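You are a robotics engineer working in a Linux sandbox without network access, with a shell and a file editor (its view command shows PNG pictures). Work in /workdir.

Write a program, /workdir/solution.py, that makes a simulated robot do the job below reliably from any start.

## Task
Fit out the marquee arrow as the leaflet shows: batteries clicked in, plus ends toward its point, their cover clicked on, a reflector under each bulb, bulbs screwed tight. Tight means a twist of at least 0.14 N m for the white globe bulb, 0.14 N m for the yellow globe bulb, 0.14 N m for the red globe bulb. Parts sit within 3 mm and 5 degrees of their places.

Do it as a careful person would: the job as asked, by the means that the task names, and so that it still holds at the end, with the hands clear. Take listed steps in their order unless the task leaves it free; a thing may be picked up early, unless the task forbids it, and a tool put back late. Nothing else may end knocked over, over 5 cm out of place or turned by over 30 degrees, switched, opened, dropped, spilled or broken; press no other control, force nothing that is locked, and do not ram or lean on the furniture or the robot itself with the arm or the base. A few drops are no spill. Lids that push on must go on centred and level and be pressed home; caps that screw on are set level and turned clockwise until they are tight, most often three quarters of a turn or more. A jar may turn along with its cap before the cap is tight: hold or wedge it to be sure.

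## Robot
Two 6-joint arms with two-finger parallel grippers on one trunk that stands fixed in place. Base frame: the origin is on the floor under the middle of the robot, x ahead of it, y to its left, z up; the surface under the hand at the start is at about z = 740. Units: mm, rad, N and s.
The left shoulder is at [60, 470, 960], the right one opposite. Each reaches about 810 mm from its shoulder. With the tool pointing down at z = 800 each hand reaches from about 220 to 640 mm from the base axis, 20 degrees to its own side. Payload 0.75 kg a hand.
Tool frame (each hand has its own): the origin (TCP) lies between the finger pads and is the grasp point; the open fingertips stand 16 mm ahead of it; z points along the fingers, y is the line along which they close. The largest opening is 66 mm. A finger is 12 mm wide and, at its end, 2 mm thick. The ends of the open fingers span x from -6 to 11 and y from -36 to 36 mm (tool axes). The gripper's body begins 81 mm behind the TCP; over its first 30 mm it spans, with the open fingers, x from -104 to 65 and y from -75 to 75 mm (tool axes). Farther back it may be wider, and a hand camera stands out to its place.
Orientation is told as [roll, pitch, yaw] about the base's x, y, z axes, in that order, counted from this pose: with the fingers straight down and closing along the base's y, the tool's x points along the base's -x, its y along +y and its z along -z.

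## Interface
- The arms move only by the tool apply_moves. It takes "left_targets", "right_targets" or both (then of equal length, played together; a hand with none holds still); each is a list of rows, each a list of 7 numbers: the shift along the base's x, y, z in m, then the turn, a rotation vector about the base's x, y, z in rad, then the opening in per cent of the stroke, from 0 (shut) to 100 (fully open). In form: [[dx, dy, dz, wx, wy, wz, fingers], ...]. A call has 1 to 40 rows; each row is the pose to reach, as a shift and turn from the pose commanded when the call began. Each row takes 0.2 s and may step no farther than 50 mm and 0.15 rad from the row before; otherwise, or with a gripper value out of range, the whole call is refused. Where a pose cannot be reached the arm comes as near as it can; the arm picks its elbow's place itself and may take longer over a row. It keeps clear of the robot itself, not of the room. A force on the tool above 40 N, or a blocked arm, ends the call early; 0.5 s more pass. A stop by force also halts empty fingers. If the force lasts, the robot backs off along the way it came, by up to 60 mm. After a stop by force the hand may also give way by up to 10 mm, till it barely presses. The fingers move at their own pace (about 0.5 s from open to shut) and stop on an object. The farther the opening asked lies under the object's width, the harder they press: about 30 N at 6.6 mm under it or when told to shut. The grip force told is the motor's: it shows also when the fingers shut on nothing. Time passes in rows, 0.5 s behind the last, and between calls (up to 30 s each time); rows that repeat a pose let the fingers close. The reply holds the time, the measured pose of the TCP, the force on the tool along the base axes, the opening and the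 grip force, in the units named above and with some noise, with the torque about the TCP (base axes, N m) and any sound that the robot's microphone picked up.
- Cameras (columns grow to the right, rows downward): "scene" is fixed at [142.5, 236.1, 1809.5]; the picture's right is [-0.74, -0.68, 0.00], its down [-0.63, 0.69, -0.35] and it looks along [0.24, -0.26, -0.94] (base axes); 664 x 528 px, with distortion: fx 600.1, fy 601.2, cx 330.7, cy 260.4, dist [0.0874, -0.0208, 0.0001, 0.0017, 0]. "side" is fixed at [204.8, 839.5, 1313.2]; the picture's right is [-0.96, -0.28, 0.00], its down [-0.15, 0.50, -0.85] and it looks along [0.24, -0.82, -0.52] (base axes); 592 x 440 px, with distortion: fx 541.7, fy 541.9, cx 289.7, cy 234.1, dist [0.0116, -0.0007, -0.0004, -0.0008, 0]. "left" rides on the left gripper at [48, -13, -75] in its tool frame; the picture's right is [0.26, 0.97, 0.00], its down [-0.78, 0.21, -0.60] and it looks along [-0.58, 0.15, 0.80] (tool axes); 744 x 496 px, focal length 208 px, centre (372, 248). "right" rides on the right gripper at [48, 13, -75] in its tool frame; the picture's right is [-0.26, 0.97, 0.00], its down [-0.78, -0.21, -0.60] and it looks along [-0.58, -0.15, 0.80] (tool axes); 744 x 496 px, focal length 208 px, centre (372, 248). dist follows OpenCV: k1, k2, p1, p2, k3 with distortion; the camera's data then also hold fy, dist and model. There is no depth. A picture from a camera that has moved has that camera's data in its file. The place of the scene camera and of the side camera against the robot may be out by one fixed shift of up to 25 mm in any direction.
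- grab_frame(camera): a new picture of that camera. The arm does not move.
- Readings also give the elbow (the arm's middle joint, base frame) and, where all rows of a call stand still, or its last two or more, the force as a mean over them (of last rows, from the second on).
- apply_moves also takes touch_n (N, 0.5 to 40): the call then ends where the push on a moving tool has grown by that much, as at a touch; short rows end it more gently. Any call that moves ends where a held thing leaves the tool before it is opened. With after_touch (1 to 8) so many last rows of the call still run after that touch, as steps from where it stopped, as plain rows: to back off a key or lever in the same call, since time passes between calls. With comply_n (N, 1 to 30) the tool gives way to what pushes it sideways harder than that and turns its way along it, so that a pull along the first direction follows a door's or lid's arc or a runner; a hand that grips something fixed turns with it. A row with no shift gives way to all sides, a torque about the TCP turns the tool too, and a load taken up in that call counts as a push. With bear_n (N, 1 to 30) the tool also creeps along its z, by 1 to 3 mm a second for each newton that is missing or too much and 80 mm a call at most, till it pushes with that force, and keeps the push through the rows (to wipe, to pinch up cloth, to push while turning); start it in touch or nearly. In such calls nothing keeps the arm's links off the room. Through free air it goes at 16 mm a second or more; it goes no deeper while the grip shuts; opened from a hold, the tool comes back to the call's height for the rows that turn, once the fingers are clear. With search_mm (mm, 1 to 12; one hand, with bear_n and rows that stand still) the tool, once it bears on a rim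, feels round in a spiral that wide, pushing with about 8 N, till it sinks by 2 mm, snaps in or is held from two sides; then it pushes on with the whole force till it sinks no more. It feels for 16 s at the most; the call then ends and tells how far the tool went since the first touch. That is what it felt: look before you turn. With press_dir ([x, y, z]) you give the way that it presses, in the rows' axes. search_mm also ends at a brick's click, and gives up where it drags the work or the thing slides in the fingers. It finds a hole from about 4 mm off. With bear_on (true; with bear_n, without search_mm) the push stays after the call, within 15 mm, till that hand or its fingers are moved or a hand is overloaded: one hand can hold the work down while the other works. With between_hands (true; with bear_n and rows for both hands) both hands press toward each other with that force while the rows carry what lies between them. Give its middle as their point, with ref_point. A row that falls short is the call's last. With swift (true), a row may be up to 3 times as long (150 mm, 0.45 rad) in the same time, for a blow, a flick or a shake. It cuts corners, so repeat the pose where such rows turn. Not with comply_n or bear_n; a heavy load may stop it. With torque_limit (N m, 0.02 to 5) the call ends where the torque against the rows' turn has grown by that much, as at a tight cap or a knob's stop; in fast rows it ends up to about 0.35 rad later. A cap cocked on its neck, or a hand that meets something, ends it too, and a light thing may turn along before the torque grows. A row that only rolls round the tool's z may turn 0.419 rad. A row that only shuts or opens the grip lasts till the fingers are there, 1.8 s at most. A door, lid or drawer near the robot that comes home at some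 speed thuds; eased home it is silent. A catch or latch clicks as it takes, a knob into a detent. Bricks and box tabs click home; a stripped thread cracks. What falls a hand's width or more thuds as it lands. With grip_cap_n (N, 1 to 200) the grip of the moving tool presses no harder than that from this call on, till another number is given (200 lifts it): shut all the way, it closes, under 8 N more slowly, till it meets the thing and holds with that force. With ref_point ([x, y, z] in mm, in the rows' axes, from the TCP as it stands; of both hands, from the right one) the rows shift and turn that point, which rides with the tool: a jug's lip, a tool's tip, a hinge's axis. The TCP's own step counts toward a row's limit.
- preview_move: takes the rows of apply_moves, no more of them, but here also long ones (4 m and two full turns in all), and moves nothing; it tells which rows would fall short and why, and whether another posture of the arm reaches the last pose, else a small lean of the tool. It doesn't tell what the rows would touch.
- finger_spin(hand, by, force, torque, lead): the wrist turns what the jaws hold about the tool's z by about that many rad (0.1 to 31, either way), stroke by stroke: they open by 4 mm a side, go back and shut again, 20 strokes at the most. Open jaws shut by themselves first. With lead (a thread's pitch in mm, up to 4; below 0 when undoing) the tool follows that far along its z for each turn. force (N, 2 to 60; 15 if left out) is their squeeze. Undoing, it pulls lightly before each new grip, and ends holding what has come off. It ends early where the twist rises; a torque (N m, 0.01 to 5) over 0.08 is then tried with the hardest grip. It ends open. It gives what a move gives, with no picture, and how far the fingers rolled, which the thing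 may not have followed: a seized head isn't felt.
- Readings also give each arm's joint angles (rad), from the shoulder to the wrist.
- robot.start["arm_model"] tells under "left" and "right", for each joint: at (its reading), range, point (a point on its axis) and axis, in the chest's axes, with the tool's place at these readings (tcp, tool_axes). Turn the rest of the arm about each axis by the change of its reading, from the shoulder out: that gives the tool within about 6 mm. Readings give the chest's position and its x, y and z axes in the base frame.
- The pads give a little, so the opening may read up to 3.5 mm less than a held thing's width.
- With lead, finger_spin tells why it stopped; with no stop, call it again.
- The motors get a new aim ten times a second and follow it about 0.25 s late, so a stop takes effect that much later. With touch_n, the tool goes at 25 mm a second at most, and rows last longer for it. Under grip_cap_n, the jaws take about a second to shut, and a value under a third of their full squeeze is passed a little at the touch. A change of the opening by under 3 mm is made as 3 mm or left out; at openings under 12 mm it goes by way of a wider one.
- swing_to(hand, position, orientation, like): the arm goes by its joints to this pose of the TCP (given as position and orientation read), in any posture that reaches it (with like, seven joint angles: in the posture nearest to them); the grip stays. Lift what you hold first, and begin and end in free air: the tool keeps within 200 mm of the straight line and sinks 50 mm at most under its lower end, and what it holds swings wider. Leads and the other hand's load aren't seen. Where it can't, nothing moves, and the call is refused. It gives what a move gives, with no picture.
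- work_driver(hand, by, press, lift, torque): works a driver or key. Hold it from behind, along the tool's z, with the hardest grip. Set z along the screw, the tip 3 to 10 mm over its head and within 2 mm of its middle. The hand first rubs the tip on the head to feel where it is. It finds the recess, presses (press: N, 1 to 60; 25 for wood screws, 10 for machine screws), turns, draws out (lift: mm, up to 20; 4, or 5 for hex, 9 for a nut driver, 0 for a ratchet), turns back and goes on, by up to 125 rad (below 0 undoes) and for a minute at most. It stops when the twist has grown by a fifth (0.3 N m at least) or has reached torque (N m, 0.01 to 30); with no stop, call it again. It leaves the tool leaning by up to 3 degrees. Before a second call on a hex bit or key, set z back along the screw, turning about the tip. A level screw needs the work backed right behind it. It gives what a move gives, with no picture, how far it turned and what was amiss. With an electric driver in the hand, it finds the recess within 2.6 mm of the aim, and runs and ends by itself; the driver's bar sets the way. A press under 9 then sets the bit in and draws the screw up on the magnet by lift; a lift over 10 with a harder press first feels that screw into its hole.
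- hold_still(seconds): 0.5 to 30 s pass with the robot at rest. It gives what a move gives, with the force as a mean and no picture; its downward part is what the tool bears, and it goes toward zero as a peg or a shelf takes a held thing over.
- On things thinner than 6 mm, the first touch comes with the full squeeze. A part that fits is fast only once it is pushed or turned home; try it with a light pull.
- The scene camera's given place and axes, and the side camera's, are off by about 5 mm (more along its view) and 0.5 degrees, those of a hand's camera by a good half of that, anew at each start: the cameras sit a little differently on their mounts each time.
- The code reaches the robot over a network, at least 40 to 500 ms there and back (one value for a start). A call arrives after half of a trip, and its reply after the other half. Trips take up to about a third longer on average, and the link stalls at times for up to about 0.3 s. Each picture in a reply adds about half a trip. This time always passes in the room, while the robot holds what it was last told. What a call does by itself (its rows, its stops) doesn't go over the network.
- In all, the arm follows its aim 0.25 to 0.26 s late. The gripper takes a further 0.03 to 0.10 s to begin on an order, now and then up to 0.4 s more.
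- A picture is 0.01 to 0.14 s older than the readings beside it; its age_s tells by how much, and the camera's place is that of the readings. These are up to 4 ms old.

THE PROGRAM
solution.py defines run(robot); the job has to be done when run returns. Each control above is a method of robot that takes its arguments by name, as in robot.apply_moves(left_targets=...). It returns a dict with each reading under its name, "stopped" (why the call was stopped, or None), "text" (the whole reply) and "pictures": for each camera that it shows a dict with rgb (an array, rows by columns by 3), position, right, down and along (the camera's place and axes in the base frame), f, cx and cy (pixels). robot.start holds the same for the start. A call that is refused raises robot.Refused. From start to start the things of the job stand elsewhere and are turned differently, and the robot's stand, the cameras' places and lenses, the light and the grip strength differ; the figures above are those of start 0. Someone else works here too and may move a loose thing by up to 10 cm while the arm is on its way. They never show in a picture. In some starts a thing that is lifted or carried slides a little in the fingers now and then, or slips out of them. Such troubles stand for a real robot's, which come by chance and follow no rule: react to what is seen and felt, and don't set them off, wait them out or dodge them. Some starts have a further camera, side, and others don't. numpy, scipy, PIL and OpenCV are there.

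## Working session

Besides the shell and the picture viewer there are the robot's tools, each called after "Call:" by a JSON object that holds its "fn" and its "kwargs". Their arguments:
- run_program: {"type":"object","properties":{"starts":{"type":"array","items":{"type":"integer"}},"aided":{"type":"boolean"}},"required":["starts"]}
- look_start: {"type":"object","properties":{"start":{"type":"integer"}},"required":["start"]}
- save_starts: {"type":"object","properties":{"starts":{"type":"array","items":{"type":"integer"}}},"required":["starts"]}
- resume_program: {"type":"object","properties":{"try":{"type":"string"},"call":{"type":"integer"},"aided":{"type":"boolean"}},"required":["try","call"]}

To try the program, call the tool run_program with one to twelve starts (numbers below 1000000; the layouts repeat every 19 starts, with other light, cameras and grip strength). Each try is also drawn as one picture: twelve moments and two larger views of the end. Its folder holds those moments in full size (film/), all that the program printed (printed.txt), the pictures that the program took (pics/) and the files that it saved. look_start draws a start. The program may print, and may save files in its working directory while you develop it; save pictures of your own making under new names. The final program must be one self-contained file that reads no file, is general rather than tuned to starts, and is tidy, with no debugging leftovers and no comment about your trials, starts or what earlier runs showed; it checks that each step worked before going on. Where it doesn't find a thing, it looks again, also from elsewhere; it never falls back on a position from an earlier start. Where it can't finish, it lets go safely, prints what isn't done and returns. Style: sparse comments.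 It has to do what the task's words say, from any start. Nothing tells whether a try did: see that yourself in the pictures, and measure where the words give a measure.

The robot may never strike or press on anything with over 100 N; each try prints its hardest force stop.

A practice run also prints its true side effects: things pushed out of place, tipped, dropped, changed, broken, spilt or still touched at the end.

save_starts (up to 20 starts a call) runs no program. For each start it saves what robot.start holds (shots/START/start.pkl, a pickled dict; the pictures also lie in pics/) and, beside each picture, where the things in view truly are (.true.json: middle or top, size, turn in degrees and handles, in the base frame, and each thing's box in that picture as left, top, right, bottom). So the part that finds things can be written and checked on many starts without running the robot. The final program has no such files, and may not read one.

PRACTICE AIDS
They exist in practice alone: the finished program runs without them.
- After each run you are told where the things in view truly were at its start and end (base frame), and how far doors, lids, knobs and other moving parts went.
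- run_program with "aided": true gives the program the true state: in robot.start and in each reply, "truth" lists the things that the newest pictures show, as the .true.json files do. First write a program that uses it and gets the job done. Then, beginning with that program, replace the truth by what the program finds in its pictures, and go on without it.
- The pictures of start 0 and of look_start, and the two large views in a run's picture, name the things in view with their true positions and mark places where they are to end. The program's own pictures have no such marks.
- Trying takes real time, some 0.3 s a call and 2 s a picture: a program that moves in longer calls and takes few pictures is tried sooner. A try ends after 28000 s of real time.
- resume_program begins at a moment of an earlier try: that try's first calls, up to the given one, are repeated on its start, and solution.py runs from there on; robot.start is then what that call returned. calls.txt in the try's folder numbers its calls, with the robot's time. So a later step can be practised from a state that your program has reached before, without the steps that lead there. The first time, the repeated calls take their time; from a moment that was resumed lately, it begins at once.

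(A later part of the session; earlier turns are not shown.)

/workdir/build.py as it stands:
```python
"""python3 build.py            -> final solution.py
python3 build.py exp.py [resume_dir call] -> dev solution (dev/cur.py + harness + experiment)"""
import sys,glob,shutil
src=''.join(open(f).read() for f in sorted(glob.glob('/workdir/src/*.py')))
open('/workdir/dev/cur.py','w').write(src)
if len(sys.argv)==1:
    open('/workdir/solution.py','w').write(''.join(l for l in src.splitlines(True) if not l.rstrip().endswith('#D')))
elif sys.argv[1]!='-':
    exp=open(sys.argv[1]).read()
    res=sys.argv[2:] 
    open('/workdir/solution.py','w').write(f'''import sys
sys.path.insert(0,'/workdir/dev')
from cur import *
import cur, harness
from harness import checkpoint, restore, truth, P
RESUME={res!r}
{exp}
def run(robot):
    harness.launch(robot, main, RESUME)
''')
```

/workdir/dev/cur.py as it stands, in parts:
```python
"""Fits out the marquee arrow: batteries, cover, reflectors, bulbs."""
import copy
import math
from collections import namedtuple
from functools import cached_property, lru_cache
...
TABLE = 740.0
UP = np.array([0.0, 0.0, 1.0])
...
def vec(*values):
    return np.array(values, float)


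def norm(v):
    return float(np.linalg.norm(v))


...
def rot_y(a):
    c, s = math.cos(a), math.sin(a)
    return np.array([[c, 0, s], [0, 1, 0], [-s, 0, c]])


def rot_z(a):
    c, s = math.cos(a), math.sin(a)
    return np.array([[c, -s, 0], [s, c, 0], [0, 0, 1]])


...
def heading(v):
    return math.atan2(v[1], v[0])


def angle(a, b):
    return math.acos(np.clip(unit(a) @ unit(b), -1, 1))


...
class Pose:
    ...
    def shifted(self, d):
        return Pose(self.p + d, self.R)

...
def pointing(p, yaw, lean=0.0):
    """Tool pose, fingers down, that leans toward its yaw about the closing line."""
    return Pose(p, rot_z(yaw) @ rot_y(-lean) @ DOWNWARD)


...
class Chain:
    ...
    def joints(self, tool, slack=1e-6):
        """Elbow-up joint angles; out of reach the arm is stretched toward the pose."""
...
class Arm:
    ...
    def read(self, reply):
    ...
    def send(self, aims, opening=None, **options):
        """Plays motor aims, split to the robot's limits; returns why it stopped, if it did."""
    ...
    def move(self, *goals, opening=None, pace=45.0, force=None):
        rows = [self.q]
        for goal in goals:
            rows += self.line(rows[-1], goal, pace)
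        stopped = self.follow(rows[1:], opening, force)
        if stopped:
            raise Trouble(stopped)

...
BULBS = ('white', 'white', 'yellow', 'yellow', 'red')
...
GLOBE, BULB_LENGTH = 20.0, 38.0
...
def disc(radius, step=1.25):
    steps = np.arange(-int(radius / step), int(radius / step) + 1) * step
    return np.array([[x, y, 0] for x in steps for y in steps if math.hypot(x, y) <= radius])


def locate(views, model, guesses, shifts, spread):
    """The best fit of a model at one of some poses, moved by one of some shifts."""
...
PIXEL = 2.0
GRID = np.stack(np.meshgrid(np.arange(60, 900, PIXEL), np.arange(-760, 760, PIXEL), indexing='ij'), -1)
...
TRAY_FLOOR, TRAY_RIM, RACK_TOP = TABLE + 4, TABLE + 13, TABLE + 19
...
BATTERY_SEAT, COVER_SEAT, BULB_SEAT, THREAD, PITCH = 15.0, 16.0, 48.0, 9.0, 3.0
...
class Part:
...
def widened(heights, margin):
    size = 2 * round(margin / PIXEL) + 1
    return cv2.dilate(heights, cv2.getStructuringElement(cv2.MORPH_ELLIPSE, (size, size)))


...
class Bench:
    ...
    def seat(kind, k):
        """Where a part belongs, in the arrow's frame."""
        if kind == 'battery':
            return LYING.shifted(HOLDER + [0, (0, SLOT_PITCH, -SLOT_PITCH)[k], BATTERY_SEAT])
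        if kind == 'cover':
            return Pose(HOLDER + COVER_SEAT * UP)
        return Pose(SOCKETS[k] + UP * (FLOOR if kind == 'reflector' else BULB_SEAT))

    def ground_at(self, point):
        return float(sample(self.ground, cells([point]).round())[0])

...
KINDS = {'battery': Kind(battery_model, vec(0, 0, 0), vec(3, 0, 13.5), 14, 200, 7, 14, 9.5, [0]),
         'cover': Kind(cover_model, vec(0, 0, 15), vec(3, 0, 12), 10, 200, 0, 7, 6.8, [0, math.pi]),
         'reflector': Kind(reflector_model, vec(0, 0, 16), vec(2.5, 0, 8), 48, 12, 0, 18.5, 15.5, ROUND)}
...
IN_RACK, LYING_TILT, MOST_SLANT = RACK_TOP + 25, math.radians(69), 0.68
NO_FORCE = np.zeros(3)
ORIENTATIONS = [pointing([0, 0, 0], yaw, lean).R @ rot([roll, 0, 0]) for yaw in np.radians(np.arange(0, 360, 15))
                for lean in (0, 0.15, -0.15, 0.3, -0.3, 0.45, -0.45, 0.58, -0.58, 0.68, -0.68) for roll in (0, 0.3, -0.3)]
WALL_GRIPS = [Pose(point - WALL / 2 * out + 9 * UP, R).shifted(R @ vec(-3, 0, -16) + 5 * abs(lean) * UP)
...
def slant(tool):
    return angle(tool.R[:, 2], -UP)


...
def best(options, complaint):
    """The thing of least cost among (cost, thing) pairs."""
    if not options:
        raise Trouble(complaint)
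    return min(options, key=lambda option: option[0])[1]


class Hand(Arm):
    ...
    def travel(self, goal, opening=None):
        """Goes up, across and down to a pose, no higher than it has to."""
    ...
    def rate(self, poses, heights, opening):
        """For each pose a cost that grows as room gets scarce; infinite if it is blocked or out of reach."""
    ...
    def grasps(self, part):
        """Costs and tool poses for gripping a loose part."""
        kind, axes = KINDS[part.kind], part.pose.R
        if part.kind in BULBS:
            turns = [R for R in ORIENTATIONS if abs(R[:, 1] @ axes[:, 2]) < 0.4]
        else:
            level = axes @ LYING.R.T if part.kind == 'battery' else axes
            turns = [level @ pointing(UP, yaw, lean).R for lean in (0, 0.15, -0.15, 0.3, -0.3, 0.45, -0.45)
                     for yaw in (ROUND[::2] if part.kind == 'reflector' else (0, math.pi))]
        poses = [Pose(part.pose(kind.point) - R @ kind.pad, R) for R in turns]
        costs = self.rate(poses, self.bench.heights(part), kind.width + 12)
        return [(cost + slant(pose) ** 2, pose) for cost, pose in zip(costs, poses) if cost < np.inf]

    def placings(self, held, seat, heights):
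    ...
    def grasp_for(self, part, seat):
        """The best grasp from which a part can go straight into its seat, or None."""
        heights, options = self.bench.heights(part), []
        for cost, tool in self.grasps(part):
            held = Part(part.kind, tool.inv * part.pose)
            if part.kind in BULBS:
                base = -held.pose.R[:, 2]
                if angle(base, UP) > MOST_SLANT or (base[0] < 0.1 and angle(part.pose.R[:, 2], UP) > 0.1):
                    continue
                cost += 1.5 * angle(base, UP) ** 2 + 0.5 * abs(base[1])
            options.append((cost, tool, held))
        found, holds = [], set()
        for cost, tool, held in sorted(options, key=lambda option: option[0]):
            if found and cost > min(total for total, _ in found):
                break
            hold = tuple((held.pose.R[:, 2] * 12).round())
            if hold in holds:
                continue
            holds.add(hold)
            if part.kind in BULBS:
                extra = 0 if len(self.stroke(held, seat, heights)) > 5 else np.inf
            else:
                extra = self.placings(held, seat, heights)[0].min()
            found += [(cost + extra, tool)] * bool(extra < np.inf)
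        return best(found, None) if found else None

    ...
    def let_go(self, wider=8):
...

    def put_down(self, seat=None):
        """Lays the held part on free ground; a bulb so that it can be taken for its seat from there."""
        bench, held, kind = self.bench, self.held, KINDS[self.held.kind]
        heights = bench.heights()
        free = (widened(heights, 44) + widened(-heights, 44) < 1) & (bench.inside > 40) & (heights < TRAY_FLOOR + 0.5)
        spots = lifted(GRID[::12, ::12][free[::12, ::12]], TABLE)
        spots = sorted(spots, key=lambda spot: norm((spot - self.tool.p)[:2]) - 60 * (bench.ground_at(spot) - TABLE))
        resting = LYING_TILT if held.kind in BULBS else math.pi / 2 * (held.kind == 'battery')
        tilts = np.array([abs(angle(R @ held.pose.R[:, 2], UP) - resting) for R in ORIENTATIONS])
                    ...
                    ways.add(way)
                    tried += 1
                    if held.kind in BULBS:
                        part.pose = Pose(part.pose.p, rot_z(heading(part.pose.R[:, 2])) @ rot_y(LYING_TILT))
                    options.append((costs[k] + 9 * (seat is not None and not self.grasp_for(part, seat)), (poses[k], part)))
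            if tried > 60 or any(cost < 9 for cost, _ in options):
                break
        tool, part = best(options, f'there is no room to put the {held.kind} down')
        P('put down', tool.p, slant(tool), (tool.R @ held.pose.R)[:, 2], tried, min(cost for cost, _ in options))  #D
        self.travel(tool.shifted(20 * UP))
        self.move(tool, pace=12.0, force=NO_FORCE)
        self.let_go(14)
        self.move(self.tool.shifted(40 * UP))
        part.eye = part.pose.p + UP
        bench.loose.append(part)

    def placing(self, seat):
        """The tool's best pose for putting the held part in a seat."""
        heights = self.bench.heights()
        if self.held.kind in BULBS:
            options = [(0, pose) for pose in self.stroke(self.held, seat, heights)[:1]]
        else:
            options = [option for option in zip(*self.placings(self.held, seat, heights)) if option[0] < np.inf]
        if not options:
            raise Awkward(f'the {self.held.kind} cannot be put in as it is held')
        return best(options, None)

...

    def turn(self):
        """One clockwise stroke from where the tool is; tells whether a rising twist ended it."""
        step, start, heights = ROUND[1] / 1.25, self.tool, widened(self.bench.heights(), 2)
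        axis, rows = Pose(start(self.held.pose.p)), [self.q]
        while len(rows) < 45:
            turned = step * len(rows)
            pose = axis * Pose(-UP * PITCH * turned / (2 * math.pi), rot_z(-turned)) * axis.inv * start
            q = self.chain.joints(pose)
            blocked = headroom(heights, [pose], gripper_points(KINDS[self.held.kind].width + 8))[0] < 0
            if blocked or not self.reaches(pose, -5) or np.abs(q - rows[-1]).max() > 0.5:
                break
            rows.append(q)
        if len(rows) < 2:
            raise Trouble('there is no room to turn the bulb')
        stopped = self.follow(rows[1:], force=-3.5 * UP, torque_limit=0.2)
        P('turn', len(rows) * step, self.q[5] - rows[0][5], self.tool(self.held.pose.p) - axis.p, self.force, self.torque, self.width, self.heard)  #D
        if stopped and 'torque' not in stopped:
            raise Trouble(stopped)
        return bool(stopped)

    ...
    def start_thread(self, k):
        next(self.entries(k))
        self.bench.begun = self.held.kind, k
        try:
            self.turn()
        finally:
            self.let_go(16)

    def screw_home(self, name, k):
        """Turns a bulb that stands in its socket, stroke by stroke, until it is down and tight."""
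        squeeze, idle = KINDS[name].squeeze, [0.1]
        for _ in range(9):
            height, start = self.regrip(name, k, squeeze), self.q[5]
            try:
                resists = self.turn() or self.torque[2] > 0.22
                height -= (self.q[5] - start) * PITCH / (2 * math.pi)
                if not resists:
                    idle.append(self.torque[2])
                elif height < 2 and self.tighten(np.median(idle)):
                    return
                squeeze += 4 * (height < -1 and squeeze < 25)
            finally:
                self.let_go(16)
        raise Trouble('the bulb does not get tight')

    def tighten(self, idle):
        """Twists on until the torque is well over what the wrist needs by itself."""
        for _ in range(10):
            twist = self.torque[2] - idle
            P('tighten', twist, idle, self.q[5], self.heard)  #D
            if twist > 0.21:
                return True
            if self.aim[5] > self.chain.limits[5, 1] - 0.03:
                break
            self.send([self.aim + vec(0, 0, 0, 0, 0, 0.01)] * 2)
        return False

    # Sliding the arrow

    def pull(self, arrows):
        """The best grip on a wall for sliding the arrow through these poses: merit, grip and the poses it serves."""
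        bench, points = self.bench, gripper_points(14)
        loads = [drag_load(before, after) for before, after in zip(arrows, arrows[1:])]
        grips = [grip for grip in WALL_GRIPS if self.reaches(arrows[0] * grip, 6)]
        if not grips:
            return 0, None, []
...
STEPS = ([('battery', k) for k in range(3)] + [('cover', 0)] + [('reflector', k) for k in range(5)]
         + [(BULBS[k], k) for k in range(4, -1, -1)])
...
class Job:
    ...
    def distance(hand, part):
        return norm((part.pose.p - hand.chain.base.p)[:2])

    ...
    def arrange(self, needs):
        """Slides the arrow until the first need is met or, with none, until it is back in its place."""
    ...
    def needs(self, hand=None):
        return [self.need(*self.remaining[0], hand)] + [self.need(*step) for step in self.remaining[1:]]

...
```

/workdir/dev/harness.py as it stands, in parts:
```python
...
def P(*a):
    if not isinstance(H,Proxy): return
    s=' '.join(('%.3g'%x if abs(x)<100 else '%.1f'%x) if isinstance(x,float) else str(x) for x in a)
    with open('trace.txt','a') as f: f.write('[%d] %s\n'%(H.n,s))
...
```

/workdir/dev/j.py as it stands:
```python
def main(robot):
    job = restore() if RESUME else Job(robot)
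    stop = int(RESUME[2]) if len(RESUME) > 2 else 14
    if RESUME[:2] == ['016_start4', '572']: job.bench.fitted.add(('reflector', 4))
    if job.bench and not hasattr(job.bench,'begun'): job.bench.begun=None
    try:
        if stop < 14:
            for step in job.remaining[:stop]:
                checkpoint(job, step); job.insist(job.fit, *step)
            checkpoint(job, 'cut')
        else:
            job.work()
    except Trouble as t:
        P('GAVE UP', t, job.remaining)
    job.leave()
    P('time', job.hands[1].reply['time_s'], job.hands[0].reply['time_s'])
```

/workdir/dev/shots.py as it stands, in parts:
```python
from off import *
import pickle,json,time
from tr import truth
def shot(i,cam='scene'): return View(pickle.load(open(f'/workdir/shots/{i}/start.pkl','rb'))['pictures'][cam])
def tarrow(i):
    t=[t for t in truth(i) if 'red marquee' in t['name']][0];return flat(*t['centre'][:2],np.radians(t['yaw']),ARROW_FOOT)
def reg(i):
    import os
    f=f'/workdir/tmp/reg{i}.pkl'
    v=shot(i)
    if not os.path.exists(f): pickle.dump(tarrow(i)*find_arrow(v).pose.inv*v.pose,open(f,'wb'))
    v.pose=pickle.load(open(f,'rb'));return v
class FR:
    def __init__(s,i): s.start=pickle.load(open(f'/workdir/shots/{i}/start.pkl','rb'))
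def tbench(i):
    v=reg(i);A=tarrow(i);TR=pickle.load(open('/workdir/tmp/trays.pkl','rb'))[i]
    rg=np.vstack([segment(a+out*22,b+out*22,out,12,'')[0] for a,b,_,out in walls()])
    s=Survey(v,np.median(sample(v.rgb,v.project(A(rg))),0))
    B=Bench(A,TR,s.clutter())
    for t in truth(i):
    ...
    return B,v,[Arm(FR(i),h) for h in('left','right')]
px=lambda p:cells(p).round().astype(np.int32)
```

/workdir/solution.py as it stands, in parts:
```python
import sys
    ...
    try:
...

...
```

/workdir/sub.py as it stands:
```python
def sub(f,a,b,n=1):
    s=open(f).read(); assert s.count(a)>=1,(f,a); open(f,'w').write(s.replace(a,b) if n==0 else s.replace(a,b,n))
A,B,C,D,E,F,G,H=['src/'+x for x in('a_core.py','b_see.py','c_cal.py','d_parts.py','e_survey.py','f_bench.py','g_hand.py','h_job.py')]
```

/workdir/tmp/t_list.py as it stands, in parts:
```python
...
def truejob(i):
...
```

```bash
cd /workdir; python3 - <<'X'
from sub import *
sub(G,"    def turn(self):","    def turn(self, push):")
sub(G,"force=-3.5 * UP, torque_limit","force=-push * UP, torque_limit")
sub(G,"            self.turn()\n","            self.turn(3.5)\n")
sub(G,"resists = self.turn() or","resists = self.turn(3.0 if height > THREAD - 1 else 0.5) or")
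s=open(G).read()
a=s.index("    def tighten(");b=s.index("    # Sliding the arrow")
s=s[:a]+'''    def tighten(self, idle):
        """Twists on until the fingers slide or the torque is far over what the wrist needs by itself."""
        twists = [self.torque[2] - idle]
        while twists[-1] < 0.29 and len(twists) < 12 and self.aim[5] < self.chain.limits[5, 1] - 0.03:
            self.send([self.aim + vec(0, 0, 0, 0, 0, 0.012)] * 2)
            twists.append(self.torque[2] - idle)
        P('tighten', np.array(twists), idle, self.q[5], self.heard)  #D
        return np.mean(twists[-3:] if twists[-1] < 0.29 else twists[-1]) > 0.23

'''+s[b:]
a=s.index("    def put_down(");b=s.index("    def placing(")
s=s[:a]+'''    def layings(self):
        """Tool poses that lay the held part on free ground, the handiest first; and how it then lies."""
        bench, held, kind = self.bench, self.held, KINDS[self.held.kind]
        heights = bench.heights()
        free = (widened(heights, 44) + widened(-heights, 44) < 1) & (bench.inside > 40) & (heights < TRAY_FLOOR + 0.5)
        room = np.minimum(cv2.distanceTransform(np.uint8(heights < TRAY_RIM + 1), cv2.DIST_L2, 5) * PIXEL, 70)
        tolls = np.linalg.norm(GRID - self.tool.p[:2], axis=-1) - 60 * (heights - TABLE) - 12 * room + np.where(free, 0, np.inf)
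        resting = LYING_TILT if held.kind in BULBS else math.pi / 2 * (held.kind == 'battery')
        tilts = np.array([abs(angle(R @ held.pose.R[:, 2], UP) - resting) for R in ORIENTATIONS])
        turns = [(2 * tilt, R, (held.surface @ R[2]).min()) for tilt, R in zip(tilts, ORIENTATIONS) if tilt < tilts.min() + 0.15]
        while tolls.min() < np.inf:
            spot = GRID[np.unravel_index(np.argmin(tolls), tolls.shape)]
            tolls[np.linalg.norm(GRID - spot, axis=-1) < 50] = np.inf
            poses = [Pose([*(spot - R[:2] @ held.pose.p), bench.ground_at(spot) - low], R) for _, R, low in turns]
            costs = self.rate(poses, heights, kind.width + 12) + [turn[0] + slant(pose) ** 2 for turn, pose in zip(turns, poses)]
            ways = set()
            for k in np.argsort(costs)[:np.isfinite(costs).sum()]:
                pose = poses[k] * held.pose
                way = heading(pose.R[:, 2]) * (resting > 0)
                if round(way / 0.5) not in ways:
                    ways.add(round(way / 0.5))
                    pose = Pose(pose.p, rot_z(way) @ rot_y(resting)) if held.kind in BULBS else pose
                    yield poses[k], Part(held.kind, pose, pose.p + UP)

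    def put_down(self, seat=None):
        """Lays the held part down, if it can so that it can be taken for its seat even should it roll a little."""
        options = []
        for tool, part in itertools.islice(self.layings(), 40 if seat else 1):
            base, good = Pose(part.pose([0, 0, -BULB_LENGTH])), 0
            for roll in (0, 0.2, -0.2) if seat else ():
                if not self.grasp_for(Part(part.kind, base * Pose([0, 0, 0], rot_z(roll)) * base.inv * part.pose), seat):
                    break
                good += 1
            options.append((-good, (tool, part)))
            if good == 3:
                break
        tool, part = best(options, f'there is no room to put the {self.held.kind} down')
        P('put down', tool.p, slant(tool), (tool.R @ self.held.pose.R)[:, 2], len(options), min(cost for cost, _ in options))  #D
        self.travel(tool.shifted(20 * UP))
        self.move(tool, pace=12.0, force=NO_FORCE)
        self.let_go(14)
        self.move(self.tool.shifted(40 * UP))
        self.bench.loose.append(part)

'''+s[b:]
open(G,'w').write(s)
sub(A,"import copy\n","import copy\nimport itertools\n")
X
python3 build.py -; cat > tmp/t_put.py <<'E'
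from t_list import *
import sys
for i in map(int,sys.argv[1:]):
    J=truejob(i);B=J.bench;h=J.hands[1];B.loose=[p for p in B.loose if p.kind in BULBS];B.fitted=set(STEPS[:9])
    J.park=lambda but=None:None;J.find_arrow=lambda v:None;J.scene=lambda:None
    for a in J.hands: a.park=lambda:None;a.slide=lambda g,ar:setattr(B,'arrow',ar[-1])
    for name,k in STEPS[9:]:
        J.arrange(J.needs())
        part=min([p for p in B.loose if p.kind==name],key=lambda p:J.distance(h,p));seat=B.arrow*B.seat(name,k)
        if not h.grasp_for(part,seat):
            t=time.time();tool=best(h.grasps(part),'no grasp');h.q=h.chain.joints(tool.shifted(28*UP));h.held=Part(name,tool.inv*part.pose);B.loose.remove(part)
            out=[]
            h.travel=lambda *a:None;h.move=lambda g,**k:out.append(g);h.let_go=lambda w:None
            cur.P=lambda *a:print(i,name,*[x.round(2) if hasattr(x,'round') else x for x in a],end=' ') if a[0]=='put down' else None
            h.put_down(seat);part=B.loose[-1];h.held=None;print('%.1fs'%(time.time()-t))
        B.loose.remove(part);B.fitted.add((name,k))
E
(./py tmp/t_put.py 0 1 2 3 4 5 6 7 8 9 > tmp/r1.txt 2>&1 &  ./py tmp/t_put.py 10 11 12 13 14 15 16 17 18 > tmp/r2.txt 2>&1; wait); cat tmp/r1.txt tmp/r2.txt
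```

```text
0 white put down [ 398.06 -362.06  767.76] 0.580000000003053 [-0.36  0.86  0.36] 1 -3 0.4s
1 red put down [ 296.53 -237.47  768.72] 0.1500000000132334 [0.78 0.51 0.36] 1 -3 0.4s
4 red put down [ 296.   -351.26  767.76] 0.580000000003053 [-0.32 -0.9   0.3 ] 1 -3 0.3s
Traceback (most recent call last):
  File "/workdir/tmp/t_put.py", line 11, in <module>
    t=time.time();tool=best(h.grasps(part),'no grasp');h.q=h.chain.joints(tool.shifted(28*UP));h.held=Part(name,tool.inv*part.pose);B.loose.remove(part)
                       ~~~~^^^^^^^^^^^^^^^^^^^^^^^^^^^
  File "/workdir/dev/cur.py", line 1292, in best
    raise Trouble(complaint)
cur.Trouble: no grasp
10 white put down [ 448.   -247.14  767.78] 0.6800000000024733 [ 0.    0.89 -0.45] 1 -3 0.4s
11 red put down [ 400.56 -263.9   767.39] 0.45000000000414064 [ 0.11 -0.93  0.36] 3 -3 0.6s
12 white put down [ 344.52 -258.    767.88] 0.3000000000064664 [0.93 0.   0.36] 1 -3 0.3s
14 red put down [ 351.62 -263.43  767.88] 0.3000000000064664 [-0.07  0.93  0.36] 6 -3 0.6s
Traceback (most recent call last):
  File "/workdir/tmp/t_put.py", line 11, in <module>
    t=time.time();tool=best(h.grasps(part),'no grasp');h.q=h.chain.joints(tool.shifted(28*UP));h.held=Part(name,tool.inv*part.pose);B.loose.remove(part)
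                       ~~~~^^^^^^^^^^^^^^^^^^^^^^^^^^^
  File "/workdir/dev/cur.py", line 1292, in best
    raise Trouble(complaint)
cur.Trouble: no grasp
```

```bash
cd /workdir; python3 - <<'X'
from sub import *
sub(G,"""                for lean in (0, 0.15, -0.15, 0.3, -0.3, 0.45, -0.45, 0.58, -0.58, 0.68, -0.68) for roll in (0, 0.3, -0.3)]""",
"""                for lean in (0, 0.15, -0.15, 0.3, -0.3, 0.45, -0.45, 0.58, -0.58, 0.68, -0.68, -0.8, -0.92) for roll in (0, 0.3, -0.3)]""")
X
python3 build.py -; cat > tmp/t_gr.py <<'E'
from t_list import *
import sys
print(pointing([0,0,0],0,0.5).R)
for i in range(19):
    J=truejob(i);B=J.bench;h=J.hands[1];B.loose=[p for p in B.loose if p.kind in BULBS]
    v=reg(i)
    for p in B.loose:
        tl=angle(p.pose.R[:,2],UP)
        if tl>0.1:
            c=p.pose.p-9*p.pose.R[:,2];out=[]
            f=locate([v],globe_model,[Pose([*c[:2],B.ground_at(c)+19])],disc(12),[4,4,.5,.01,.01,.01]);d=(f.pose.p-c)[:2]
            for y in np.radians(np.arange(0,360,30)):
                R=rot_z(y)@rot_y(tl);p.pose=Pose([*(c+9*R[:,2])[:2],B.ground_at(c)+19],R);g=h.grasps(p)
                out.append('%4.1f'%min(x for x,_ in g) if g else '  --')
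            print(i,p.kind[0],c.round(),'t%.0f d%.0f'%(np.degrees(tl),J.distance(h,p)),'h~%.0f'%(np.degrees(heading(d))%360),' '.join(out))
            p.pose=f.pose
E
./py tmp/t_gr.py
```

```text
[[-0.88  0.    0.48]
 [ 0.    1.    0.  ]
 [-0.48  0.   -0.88]]
0 w [ 690. -273.  755.] t69 d666 h~59  0.3  0.3  0.4   --   --  0.4  0.2  0.2  0.3   --   --  0.4
1 r [ 543. -223.  755.] t69 d547 h~91  0.0  0.1  0.6  0.4  0.6  0.8  0.2   --   --  0.4  0.4  0.0
3 w [ 649. -268.  755.] t69 d628 h~44  0.1  0.1  0.2  1.0   --  0.1  0.1  0.1  0.1  0.3   --   --
4 w [ 550. -263.  755.] t69 d537 h~298  0.0  0.0  0.2  0.4  0.4  0.5  0.1  0.3  0.7   --  0.4  0.0
4 r [ 627. -331.  762.] t112 d590 h~203  0.0  0.0  0.0  0.1  0.0  0.0  0.0  0.0  0.0  0.0  0.1  0.0
5 w [ 345. -291.  759.] t69 d341 h~49  0.0  0.0  0.0  0.0  0.0  0.0  0.0  0.0  0.0  0.0  0.0  0.0
6 w [ 622. -233.  766.] t156 d612 h~9  0.1  0.1  0.1  0.1  0.1  0.1  0.1  0.1  0.1  0.1  0.1  0.1
7 w [ 648. -305.  755.] t69 d617 h~154  1.0  0.1  0.1  0.9   --   --  0.1  0.1  0.1  0.2   --   --
7 r [ 555. -215.  755.] t69 d562 h~304  0.0  0.0  0.1  1.1   --  0.0  0.0  0.1   --  0.6  0.0  0.0
8 r [ 625. -283.  755.] t69 d601 h~336  0.0  0.1  0.1  0.1  0.1  0.0  0.0  0.0  0.0  0.1  0.1  0.1
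9 w [ 651. -500.  755.] t69 d599 h~256  0.0  0.0   --   --   --  0.7  0.3   --   --   --  0.3  0.0
10 w [ 523. -165.  766.] t156 d556 h~115  0.0  0.0  0.0  0.0  0.0  0.0  0.0  0.0  0.0  0.0  0.0  0.0
11 w [ 464. -154.  755.] t69 d516 h~63  0.0  0.0  0.0  0.0  0.0  0.0  0.0  0.1  0.0  0.0  0.0  0.0
11 r [ 425. -225.  759.] t69 d444 h~226   --  1.0  0.4  0.2  0.0  0.4   --  0.0  0.0  0.2  0.2  0.2
12 w [ 636. -259.  755.] t69 d619 h~192  0.1  0.1  0.1  0.2  0.4  0.1  0.1  0.1  0.1  0.2  0.4  0.1
13 w [ 681. -369.  755.] t69 d636 h~305  0.2  0.2  0.2  0.4  0.4  0.1  0.1  0.1  0.2  0.4  0.4  0.2
14 r [ 601. -189.  755.] t69 d614 h~256  0.1  0.1  0.1  0.3   --   --  0.1  0.0  0.4   --   --  0.1
15 w [ 727. -312.  755.] t69 d692 h~30  0.5  0.5   --   --   --  0.5  0.3  0.3  1.1   --   --   --
15 r [ 448. -208.  766.] t112 d472 h~211  0.2   --   --  0.4  0.2  0.0  0.2  0.8   --   --   --  0.4
16 r [ 688. -272.  755.] t69 d664 h~171  0.3  0.3  0.4  0.5   --  0.3  0.2  0.2  0.3  0.5  1.1  0.4
17 w [ 362. -289.  766.] t112 d356 h~323  0.0  0.0   --   --  0.6  0.0  0.0  0.0  0.2   --   --  0.3
18 w [ 560. -434.  755.] t69 d508 h~99  0.0  0.0  0.0  0.4  0.6  0.1  0.0  0.1  0.7  0.4  0.0  0.0
```

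```bash
cd /workdir; python3 - <<'X'
from sub import *
sub(G,"""            turns = [R for R in ORIENTATIONS if abs(R[:, 1] @ axes[:, 2]) < 0.4]
""","""            turns = [R for R in ORIENTATIONS if abs(R[:, 1] @ axes[:, 2]) < 0.72]
""")
sub(G,"""        costs = self.rate(poses, self.bench.heights(part), kind.width + 12)
""","""        costs = self.rate(poses, self.bench.heights(part), kind.width + 12)
        costs += [4 * max(0, abs(R[:, 1] @ axes[:, 2]) - 0.35) for R in turns]
""")
sub(G,"if angle(base, UP) > MOST_SLANT or (","if angle(base, UP) > MOST_SLANT or abs(base[1]) > 0.4 or (")
X
python3 build.py -; ./py tmp/t_gr.py | grep -e '--'
```

```text
9 w [ 651. -500.  755.] t69 d599 h~256  0.0  0.0  1.2   --  1.5  0.7  0.3  1.1  2.0  2.0  0.3  0.0
15 w [ 727. -312.  755.] t69 d692 h~30  0.5  0.5  0.9   --   --  0.5  0.3  0.3  0.9  1.9   --  0.9
15 r [ 448. -208.  766.] t112 d472 h~211  0.2  0.9  1.6  0.4  0.2  0.0  0.2  0.8   --   --  1.0  0.4
```

```bash
cd /workdir; python3 build.py dev/j.py
```

```text
(no output)
```

Call:
{"fn": "run_program", "kwargs": {"starts": [19,21,25,26,28,29,33,34], "aided": true}}

```text
start 19: the program ran to its end; ended at 1184 s after 738 calls; force stops 0; side effects: none; picture: runs/025_start19/film.png
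truly, at the start (base frame, mm): red marquee arrow middle [523.0, -23.0, 752.0], turned -95.0 degrees; silver reflector middle [457.0, 395.0, 752.0], turned 90.0 degrees; silver reflector middle [457.0, 317.0, 752.0], turned 90.0 degrees; silver reflector middle [458.0, 239.0, 752.0], turned 90.0 degrees; silver reflector middle [573.0, 343.0, 752.0], turned 12.0 degrees; silver reflector middle [587.0, 251.0, 752.0], turned -27.0 degrees; green battery middle [372.0, 386.0, 751.0], turned -90.0 degrees; green battery middle [372.0, 316.0, 751.0], turned 90.0 degrees; green battery middle [373.0, 246.0, 751.0], turned -90.0 degrees; battery cover middle [401.0, -355.0, 754.0], turned -90.0 degrees; white globe bulb middle [488.0, -395.0, 775.0], turned 90.0 degrees; white globe bulb middle [690.0, -273.0, 755.0], turned 143.0 degrees; yellow globe bulb middle [578.0, -429.0, 775.0], turned 90.0 degrees; yellow globe bulb middle [488.0, -315.0, 775.0], turned 90.0 degrees; red globe bulb middle [578.0, -355.0, 775.0], turned 90.0 degrees; bulb tray middle [488.0, -355.0, 749.0], turned -90.0 degrees
truly, at the end (base frame, mm): red marquee arrow middle [504.0, -19.0, 752.0], turned -98.0 degrees; silver reflector middle [512.0, 48.0, 753.0], turned 13.0 degrees; silver reflector middle [503.0, -22.0, 753.0], turned -48.0 degrees; silver reflector middle [541.0, -81.0, 753.0], turned -98.0 degrees; silver reflector middle [488.0, -130.0, 753.0], turned -144.0 degrees; silver reflector middle [451.0, -69.0, 753.0], turned 165.0 degrees; green battery middle [523.0, 117.0, 756.0], turned -98.0 degrees; green battery middle [540.0, 115.0, 757.0], turned -99.0 degrees; green battery middle [505.0, 120.0, 757.0], turned -98.0 degrees; battery cover middle [523.0, 117.0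, 769.0], turned 82.0 degrees; white globe bulb middle [504.0, -21.0, 781.0], turned -107.0 degrees; white globe bulb middle [513.0, 48.0, 781.0], turned -165.0 degrees; yellow globe bulb middle [541.0, -81.0, 781.0], turned -108.0 degrees; yellow globe bulb middle [452.0, -69.0, 781.0], turned -117.0 degrees; red globe bulb middle [489.0, -130.0, 781.0], turned -130.0 degrees; bulb tray middle [487.0, -355.0, 749.0], turned -90.0 degrees
Trying again: the arrow is not where it was
Trying again: the arrow is not where it was
Trying again: the arrow is not where it was

start 21: the program ran to its end; ended at 336 s after 188 calls; force stops 0; side effects: al cell1 is still touched; picture: runs/025_start21/film.png
truly, at the start (base frame, mm): red marquee arrow middle [457.0, 23.0, 752.0], turned -178.0 degrees; silver reflector middle [420.0, 405.0, 752.0], turned 90.0 degrees; silver reflector middle [420.0, 327.0, 752.0], turned 90.0 degrees; silver reflector middle [420.0, 249.0, 752.0], turned 90.0 degrees; silver reflector middle [515.0, 369.0, 752.0], turned 90.0 degrees; silver reflector middle [559.0, 291.0, 752.0], turned -156.0 degrees; green battery middle [335.0, 398.0, 751.0], turned -90.0 degrees; green battery middle [335.0, 328.0, 751.0], turned 90.0 degrees; green battery middle [335.0, 258.0, 751.0], turned -90.0 degrees; battery cover middle [359.0, -311.0, 754.0], turned -117.0 degrees; white globe bulb middle [447.0, -393.0, 775.0], turned 91.0 degrees; white globe bulb middle [572.0, -274.0, 773.0], turned -58.0 degrees; yellow globe bulb middle [538.0, -425.0, 775.0], turned 91.0 degrees; yellow globe bulb middle [446.0, -313.0, 775.0], turned 91.0 degrees; red globe bulb middle [536.0, -351.0, 775.0], turned 91.0 degrees; reflector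 tray middle [445.0, 327.0, 746.0], turned -90.0 degrees
truly, at the end (base frame, mm): red marquee arrow middle [367.0, 65.0, 752.0], turned -153.0 degrees; silver reflector middle [422.0, 405.0, 752.0], turned 90.0 degrees; silver reflector middle [422.0, 327.0, 752.0], turned 90.0 degrees; silver reflector middle [422.0, 249.0, 752.0], turned 90.0 degrees; silver reflector middle [517.0, 369.0, 752.0], turned 90.0 degrees; silver reflector middle [561.0, 290.0, 752.0], turned -157.0 degrees; green battery middle [491.0, 127.0, 756.0], turned -153.0 degrees; green battery middle [269.0, 559.0, 999.0], turned -169.0 degrees; green battery middle [338.0, 258.0, 751.0], turned -91.0 degrees; battery cover middle [359.0, -311.0, 754.0], turned -117.0 degrees; white globe bulb middle [447.0, -393.0, 775.0], turned 91.0 degrees; white globe bulb middle [572.0, -274.0, 773.0], turned -58.0 degrees; yellow globe bulb middle [538.0, -425.0, 775.0], turned 91.0 degrees; yellow globe bulb middle [446.0, -313.0, 775.0], turned 91.0 degrees; red globe bulb middle [536.0, -351.0, 775.0], turned 91.0 degrees; bulb tray middle [446.0, -353.0, 749.0], turned -89.0 degrees
Trying again: the fingers missed the battery
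Trying again: the arrow is not where it was
Trying again: the battery cannot be put in as it is held
Trying again: there is no room to put the battery down
Trying again: the battery cannot be put in as it is held
Trying again: there is no room to put the battery down
Trying again: the battery cannot be put in as it is held
Trying again: there is no room to put the battery down
Trying again: the battery cannot be put in as it is held
Trying again: there is no room to put the battery down
The left hand could not be cleared: there is no room to put the battery down

start 25: the program ran to its end; ended at 787 s after 466 calls; force stops 0; side effects: none; picture: runs/025_start25/film.png
truly, at the start (base frame, mm): red marquee arrow middle [514.0, 31.0, 752.0], turned -92.0 degrees; silver reflector middle [410.0, 490.0, 752.0], turned 96.0 degrees; silver reflector middle [417.0, 412.0, 752.0], turned 96.0 degrees; silver reflector middle [425.0, 335.0, 752.0], turned 96.0 degrees; silver reflector middle [508.0, 463.0, 752.0], turned 96.0 degrees; silver reflector middle [516.0, 380.0, 752.0], turned 96.0 degrees; green battery middle [326.0, 474.0, 751.0], turned -84.0 degrees; green battery middle [333.0, 404.0, 751.0], turned 96.0 degrees; green battery middle [340.0, 334.0, 751.0], turned -84.0 degrees; battery cover middle [366.0, -306.0, 754.0], turned -92.0 degrees; white globe bulb middle [451.0, -349.0, 775.0], turned 88.0 degrees; white globe bulb middle [622.0, -233.0, 766.0], turned -10.0 degrees; yellow globe bulb middle [539.0, -386.0, 775.0], turned 88.0 degrees; yellow globe bulb middle [454.0, -269.0, 775.0], turned 88.0 degrees; red globe bulb middle [487.0, -204.0, 776.0], turned 74.0 degrees; reflector tray middle [442.0, 415.0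, 746.0], turned -84.0 degrees
truly, at the end (base frame, mm): red marquee arrow middle [431.0, 25.0, 752.0], turned 4.0 degrees; silver reflector middle [409.0, 490.0, 752.0], turned 96.0 degrees; silver reflector middle [490.0, -17.0, 753.0], turned 30.0 degrees; silver reflector middle [433.0, 25.0, 753.0], turned 89.0 degrees; silver reflector middle [484.0, 74.0, 753.0], turned -50.0 degrees; silver reflector middle [363.0, 21.0, 753.0], turned 70.0 degrees; green battery middle [293.0, 16.0, 756.0], turned 4.0 degrees; green battery middle [292.0, 33.0, 757.0], turned 3.0 degrees; green battery middle [295.0, -2.0, 756.0], turned 3.0 degrees; battery cover middle [294.0, 16.0, 769.0], turned -176.0 degrees; white globe bulb middle [451.0, -349.0, 775.0], turned 88.0 degrees; white globe bulb middle [622.0, -233.0, 766.0], turned -10.0 degrees; yellow globe bulb middle [539.0, -386.0, 775.0], turned 88.0 degrees; yellow globe bulb middle [454.0, -269.0, 775.0], turned 88.0 degrees; red globe bulb middle [487.0, -204.0, 776.0], turned 74.0 degrees; reflector tray middle [441.0, 415.0, 746.0], turned -84.0 degrees
Trying again: the reflector is not where it was seen
Trying again: the reflector is not where it was seen
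Trying again: the reflector is not where it was seen
Trying again: the reflector is not where it was seen
Trying again: the reflector is not where it was seen
Trying again: the reflector is not where it was seen
Trying again: the reflector is not where it was seen
Trying again: a reflector cannot be gripped
Trying again: a reflector cannot be gripped
Trying again: a reflector cannot be gripped
Trying again: a reflector cannot be gripped

start 26: the program ran to its end; ended at 1123 s after 708 calls; force stops 0; side effects: none; picture: runs/025_start26/film.png
truly, at the start (base frame, mm): red marquee arrow middle [431.0, 21.0, 752.0], turned -88.0 degrees; silver reflector middle [370.0, 454.0, 752.0], turned 88.0 degrees; silver reflector middle [368.0, 376.0, 752.0], turned 88.0 degrees; silver reflector middle [366.0, 298.0, 752.0], turned 88.0 degrees; silver reflector middle [498.0, 404.0, 752.0], turned 165.0 degrees; silver reflector middle [465.0, 320.0, 752.0], turned -173.0 degrees; green battery middle [285.0, 448.0, 751.0], turned -92.0 degrees; green battery middle [283.0, 378.0, 751.0], turned 88.0 degrees; green battery middle [281.0, 308.0, 751.0], turned -92.0 degrees; battery cover middle [285.0, -270.0, 754.0], turned 168.0 degrees; white globe bulb middle [383.0, -345.0, 775.0], turned 90.0 degrees; white globe bulb middle [648.0, -305.0, 755.0], turned 91.0 degrees; yellow globe bulb middle [473.0, -379.0, 775.0], turned 90.0 degrees; yellow globe bulb middle [383.0, -265.0, 775.0], turned 90.0 degrees; red globe bulb middle [555.0, -215.0, 755.0], turned 69.0 degrees; bulb tray middle [383.0, -305.0, 749.0], turned -90.0 degrees
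truly, at the end (base frame, mm): red marquee arrow middle [422.0, 27.0, 752.0], turned -88.0 degrees; silver reflector middle [419.0, 95.0, 753.0], turned -100.0 degrees; silver reflector middle [422.0, 26.0, 753.0], turned -20.0 degrees; silver reflector middle [469.0, -27.0, 753.0], turned 91.0 degrees; silver reflector middle [426.0, -85.0, 753.0], turned 27.0 degrees; silver reflector middle [379.0, -31.0, 753.0], turned 78.0 degrees; green battery middle [417.0, 165.0, 757.0], turned -88.0 degrees; green battery middle [435.0, 166.0, 756.0], turned -89.0 degrees; green battery middle [399.0, 164.0, 756.0], turned -89.0 degrees; battery cover middle [417.0, 165.0, 769.0], turned -88.0 degrees; white globe bulb middle [422.0, 25.0, 781.0], turned -118.0 degrees; white globe bulb middle [419.0, 95.0, 781.0], turned -94.0 degrees; yellow globe bulb middle [469.0, -27.0, 781.0], turned -108.0 degrees; yellow globe bulb middle [379.0, -30.0, 781.0], turned -127.0 degrees; red globe bulb middle [425.0, -85.0, 781.0], turned -73.0 degrees; reflector tray middle [393.0, 375.0, 746.0], turned -92.0 degrees
Trying again: the arrow is not where it was

start 28: the program ran to its end; ended at 1287 s after 756 calls; force stops 0; side effects: none; picture: runs/025_start28/film.png
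truly, at the start (base frame, mm): red marquee arrow middle [532.0, -72.0, 752.0], turned 87.0 degrees; silver reflector middle [475.0, 347.0, 752.0], turned 88.0 degrees; silver reflector middle [473.0, 269.0, 752.0], turned 88.0 degrees; silver reflector middle [470.0, 191.0, 752.0], turned 88.0 degrees; silver reflector middle [569.0, 308.0, 752.0], turned 88.0 degrees; silver reflector middle [588.0, 201.0, 752.0], turned -137.0 degrees; green battery middle [390.0, 341.0, 751.0], turned -92.0 degrees; green battery middle [388.0, 271.0, 751.0], turned 88.0 degrees; green battery middle [385.0, 201.0, 751.0], turned -92.0 degrees; battery cover middle [410.0, -401.0, 754.0], turned -91.0 degrees; white globe bulb middle [497.0, -443.0, 775.0], turned 89.0 degrees; white globe bulb middle [651.0, -500.0, 755.0], turned 166.0 degrees; yellow globe bulb middle [586.0, -479.0, 775.0], turned 89.0 degrees; yellow globe bulb middle [498.0, -363.0, 775.0], turned 89.0 degrees; red globe bulb middle [587.0, -405.0, 775.0], turned 89.0 degrees; bulb tray middle [497.0, -403.0, 749.0], turned -91.0 degrees
truly, at the end (base frame, mm): red marquee arrow middle [529.0, -66.0, 752.0], turned 92.0 degrees; silver reflector middle [525.0, 45.0, 753.0], turned -10.0 degrees; silver reflector middle [532.0, -134.0, 753.0], turned 158.0 degrees; silver reflector middle [528.0, -64.0, 753.0], turned -163.0 degrees; silver reflector middle [572.0, -9.0, 753.0], turned -11.0 degrees; silver reflector middle [483.0, -12.0, 753.0], turned -16.0 degrees; green battery middle [535.0, -204.0, 756.0], turned 92.0 degrees; green battery middle [517.0, -205.0, 757.0], turned 92.0 degrees; green battery middle [553.0, -203.0, 756.0], turned 92.0 degrees; battery cover middle [535.0, -204.0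, 769.0], turned -88.0 degrees; white globe bulb middle [529.0, -64.0, 781.0], turned -100.0 degrees; white globe bulb middle [532.0, -134.0, 781.0], turned 16.0 degrees; yellow globe bulb middle [482.0, -12.0, 781.0], turned -85.0 degrees; yellow globe bulb middle [572.0, -8.0, 781.0], turned -109.0 degrees; red globe bulb middle [524.0, 46.0, 781.0], turned -80.0 degrees; bulb tray middle [497.0, -403.0, 749.0], turned -91.0 degrees
Trying again: the reflector sticks on its socket

start 29: the program ran to its end; ended at 1295 s after 787 calls; force stops 0; side effects: al bulb1 is still touched; picture: runs/025_start29/film.png
truly, at the start (base frame, mm): red marquee arrow middle [575.0, 42.0, 752.0], turned -91.0 degrees; silver reflector middle [513.0, 443.0, 752.0], turned 90.0 degrees; silver reflector middle [513.0, 365.0, 752.0], turned 90.0 degrees; silver reflector middle [513.0, 287.0, 752.0], turned 90.0 degrees; silver reflector middle [608.0, 407.0, 752.0], turned 90.0 degrees; silver reflector middle [608.0, 323.0, 752.0], turned 90.0 degrees; green battery middle [428.0, 435.0, 751.0], turned -90.0 degrees; green battery middle [428.0, 365.0, 751.0], turned 90.0 degrees; green battery middle [428.0, 295.0, 751.0], turned -90.0 degrees; battery cover middle [463.0, -307.0, 754.0], turned -90.0 degrees; white globe bulb middle [538.0, -345.0, 775.0], turned 90.0 degrees; white globe bulb middle [523.0, -164.0, 766.0], turned 90.0 degrees; yellow globe bulb middle [628.0, -379.0, 775.0], turned 90.0 degrees; yellow globe bulb middle [538.0, -265.0, 775.0], turned 90.0 degrees; red globe bulb middle [628.0, -305.0, 775.0], turned 90.0 degrees; bulb tray middle [538.0, -305.0, 749.0], turned -90.0 degrees
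truly, at the end (base frame, mm): red marquee arrow middle [464.0, -10.0, 752.0], turned -2.0 degrees; silver reflector middle [395.0, -8.0, 752.0], turned 118.0 degrees; silver reflector middle [466.0, -10.0, 753.0], turned 48.0 degrees; silver reflector middle [522.0, 32.0, 753.0], turned -131.0 degrees; silver reflector middle [518.0, -58.0, 753.0], turned 73.0 degrees; silver reflector middle [575.0, -14.0, 754.0], turned -173.0 degrees; green battery middle [326.0, -6.0, 754.0], turned -1.0 degrees; green battery middle [326.0, 12.0, 754.0], turned -2.0 degrees; green battery middle [325.0, -24.0, 754.0], turned -2.0 degrees; battery cover middle [326.0, -6.0, 767.0], turned 178.0 degrees; white globe bulb middle [465.0, -10.0, 781.0], turned 38.0 degrees; white globe bulb middle [278.0, -556.0, 1015.0], turned 52.0 degrees; yellow globe bulb middle [521.0, 33.0, 781.0], turned 45.0 degrees; yellow globe bulb middle [518.0, -57.0, 781.0], turned 38.0 degrees; red globe bulb middle [575.0, -14.0, 782.0], turned -141.0 degrees; reflector tray middle [537.0, 365.0, 746.0], turned -90.0 degrees
Trying again: the battery is not seen in the hand
Trying again: the battery is not seen in the hand
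Trying again: the bulb is not in its socket
Trying again: the white is not seen in the hand
Trying again: the white cannot be put in as it is held
Trying again: there is no room to put the white down
Trying again: the white cannot be put in as it is held
Trying again: there is no room to put the white down
Trying again: the white cannot be put in as it is held
Trying again: there is no room to put the white down
Trying again: the white cannot be put in as it is held
Trying again: there is no room to put the white down
The right hand could not be cleared: there is no room to put the white down

start 33: the program ran to its end; ended at 1176 s after 725 calls; force stops 0; side effects: none; picture: runs/025_start33/film.png
truly, at the start (base frame, mm): red marquee arrow middle [454.0, -16.0, 752.0], turned -169.0 degrees; silver reflector middle [427.0, 423.0, 752.0], turned 84.0 degrees; silver reflector middle [419.0, 346.0, 752.0], turned 84.0 degrees; silver reflector middle [410.0, 268.0, 752.0], turned 84.0 degrees; silver reflector middle [546.0, 371.0, 752.0], turned 170.0 degrees; silver reflector middle [508.0, 293.0, 752.0], turned 84.0 degrees; green battery middle [342.0, 425.0, 751.0], turned -96.0 degrees; green battery middle [334.0, 355.0, 751.0], turned 84.0 degrees; green battery middle [326.0, 285.0, 751.0], turned -96.0 degrees; battery cover middle [353.0, -253.0, 754.0], turned 49.0 degrees; white globe bulb middle [449.0, -349.0, 775.0], turned 94.0 degrees; white globe bulb middle [532.0, -229.0, 775.0], turned 94.0 degrees; yellow globe bulb middle [541.0, -377.0, 775.0], turned 94.0 degrees; yellow globe bulb middle [444.0, -269.0, 775.0], turned 94.0 degrees; red globe bulb middle [601.0, -189.0, 755.0], turned 79.0 degrees; reflector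 tray middle [443.0, 343.0, 746.0], turned -96.0 degrees
truly, at the end (base frame, mm): red marquee arrow middle [376.0, -39.0, 752.0], turned 167.0 degrees; silver reflector middle [441.0, -53.0, 753.0], turned 100.0 degrees; silver reflector middle [374.0, -39.0, 753.0], turned 62.0 degrees; silver reflector middle [311.0, -70.0, 753.0], turned 22.0 degrees; silver reflector middle [267.0, -15.0, 753.0], turned 101.0 degrees; silver reflector middle [331.0, 17.0, 753.0], turned 61.0 degrees; green battery middle [510.0, -69.0, 756.0], turned 167.0 degrees; green battery middle [506.0, -86.0, 757.0], turned 167.0 degrees; green battery middle [514.0, -51.0, 756.0], turned 167.0 degrees; battery cover middle [510.0, -69.0, 769.0], turned -13.0 degrees; white globe bulb middle [449.0, -349.0, 775.0], turned 94.0 degrees; white globe bulb middle [531.0, -229.0, 775.0], turned 94.0 degrees; yellow globe bulb middle [311.0, -71.0, 788.0], turned -2.0 degrees; yellow globe bulb middle [331.0, 17.0, 781.0], turned -69.0 degrees; red globe bulb middle [266.0, -14.0, 781.0], turned -27.0 degrees; reflector tray middle [443.0, 343.0, 746.0], turned -96.0 degrees
Trying again: the bulb is not in its socket
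Trying again: the arrow is not where it was
Trying again: the arrow is not where it was
Trying again: the arrow is not where it was
Trying again: the arrow is not where it was
Trying again: the arrow is not where it was
Trying again: the arrow is not where it was
Trying again: the arrow is not where it was
Trying again: the arrow is not where it was
Trying again: the arrow is not where it was
Trying again: the arrow is not where it was

start 34: the program ran to its end; ended at 812 s after 469 calls; force stops 0; side effects: none; picture: runs/025_start34/film.png
truly, at the start (base frame, mm): red marquee arrow middle [508.0, 11.0, 752.0], turned 172.0 degrees; silver reflector middle [474.0, 422.0, 752.0], turned 92.0 degrees; silver reflector middle [476.0, 344.0, 752.0], turned 92.0 degrees; silver reflector middle [478.0, 266.0, 752.0], turned 92.0 degrees; silver reflector middle [570.0, 388.0, 752.0], turned 92.0 degrees; silver reflector middle [572.0, 304.0, 752.0], turned 92.0 degrees; green battery middle [389.0, 412.0, 751.0], turned -88.0 degrees; green battery middle [391.0, 342.0, 751.0], turned 92.0 degrees; green battery middle [393.0, 272.0, 751.0], turned -88.0 degrees; battery cover middle [401.0, -305.0, 754.0], turned -90.0 degrees; white globe bulb middle [488.0, -345.0, 775.0], turned 90.0 degrees; white globe bulb middle [727.0, -312.0, 755.0], turned 176.0 degrees; yellow globe bulb middle [578.0, -379.0, 775.0], turned 90.0 degrees; yellow globe bulb middle [488.0, -265.0, 775.0], turned 90.0 degrees; red globe bulb middle [448.0, -208.0, 766.0], turned -117.0 degrees; bulb tray middle [488.0, -305.0, 749.0], turned -90.0 degrees
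truly, at the end (base frame, mm): red marquee arrow middle [432.0, -39.0, 752.0], turned 158.0 degrees; silver reflector middle [495.0, -64.0, 753.0], turned -79.0 degrees; silver reflector middle [430.0, -39.0, 753.0], turned 70.0 degrees; silver reflector middle [363.0, -60.0, 753.0], turned 50.0 degrees; silver reflector middle [396.0, 23.0, 753.0], turned 40.0 degrees; silver reflector middle [328.0, 2.0, 753.0], turned 5.0 degrees; green battery middle [560.0, -90.0, 757.0], turned 157.0 degrees; green battery middle [554.0, -107.0, 757.0], turned 158.0 degrees; green battery middle [567.0, -73.0, 756.0], turned 158.0 degrees; battery cover middle [560.0, -90.0, 769.0], turned 159.0 degrees; white globe bulb middle [488.0, -345.0, 775.0], turned 90.0 degrees; white globe bulb middle [727.0, -312.0, 755.0], turned 176.0 degrees; yellow globe bulb middle [578.0, -379.0, 775.0], turned 90.0 degrees; yellow globe bulb middle [488.0, -265.0, 775.0], turned 90.0 degrees; red globe bulb middle [448.0, -208.0, 766.0], turned -117.0 degrees; reflector tray middle [502.0, 345.0, 746.0], turned -88.0 degrees
Trying again: a red cannot be gripped
Trying again: a red cannot be gripped
Trying again: a red cannot be gripped
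Trying again: a red cannot be gripped
Trying again: a red cannot be gripped
Trying again: a red cannot be gripped
Trying again: a red cannot be gripped
Trying again: a red cannot be gripped
Trying again: a red cannot be gripped
```

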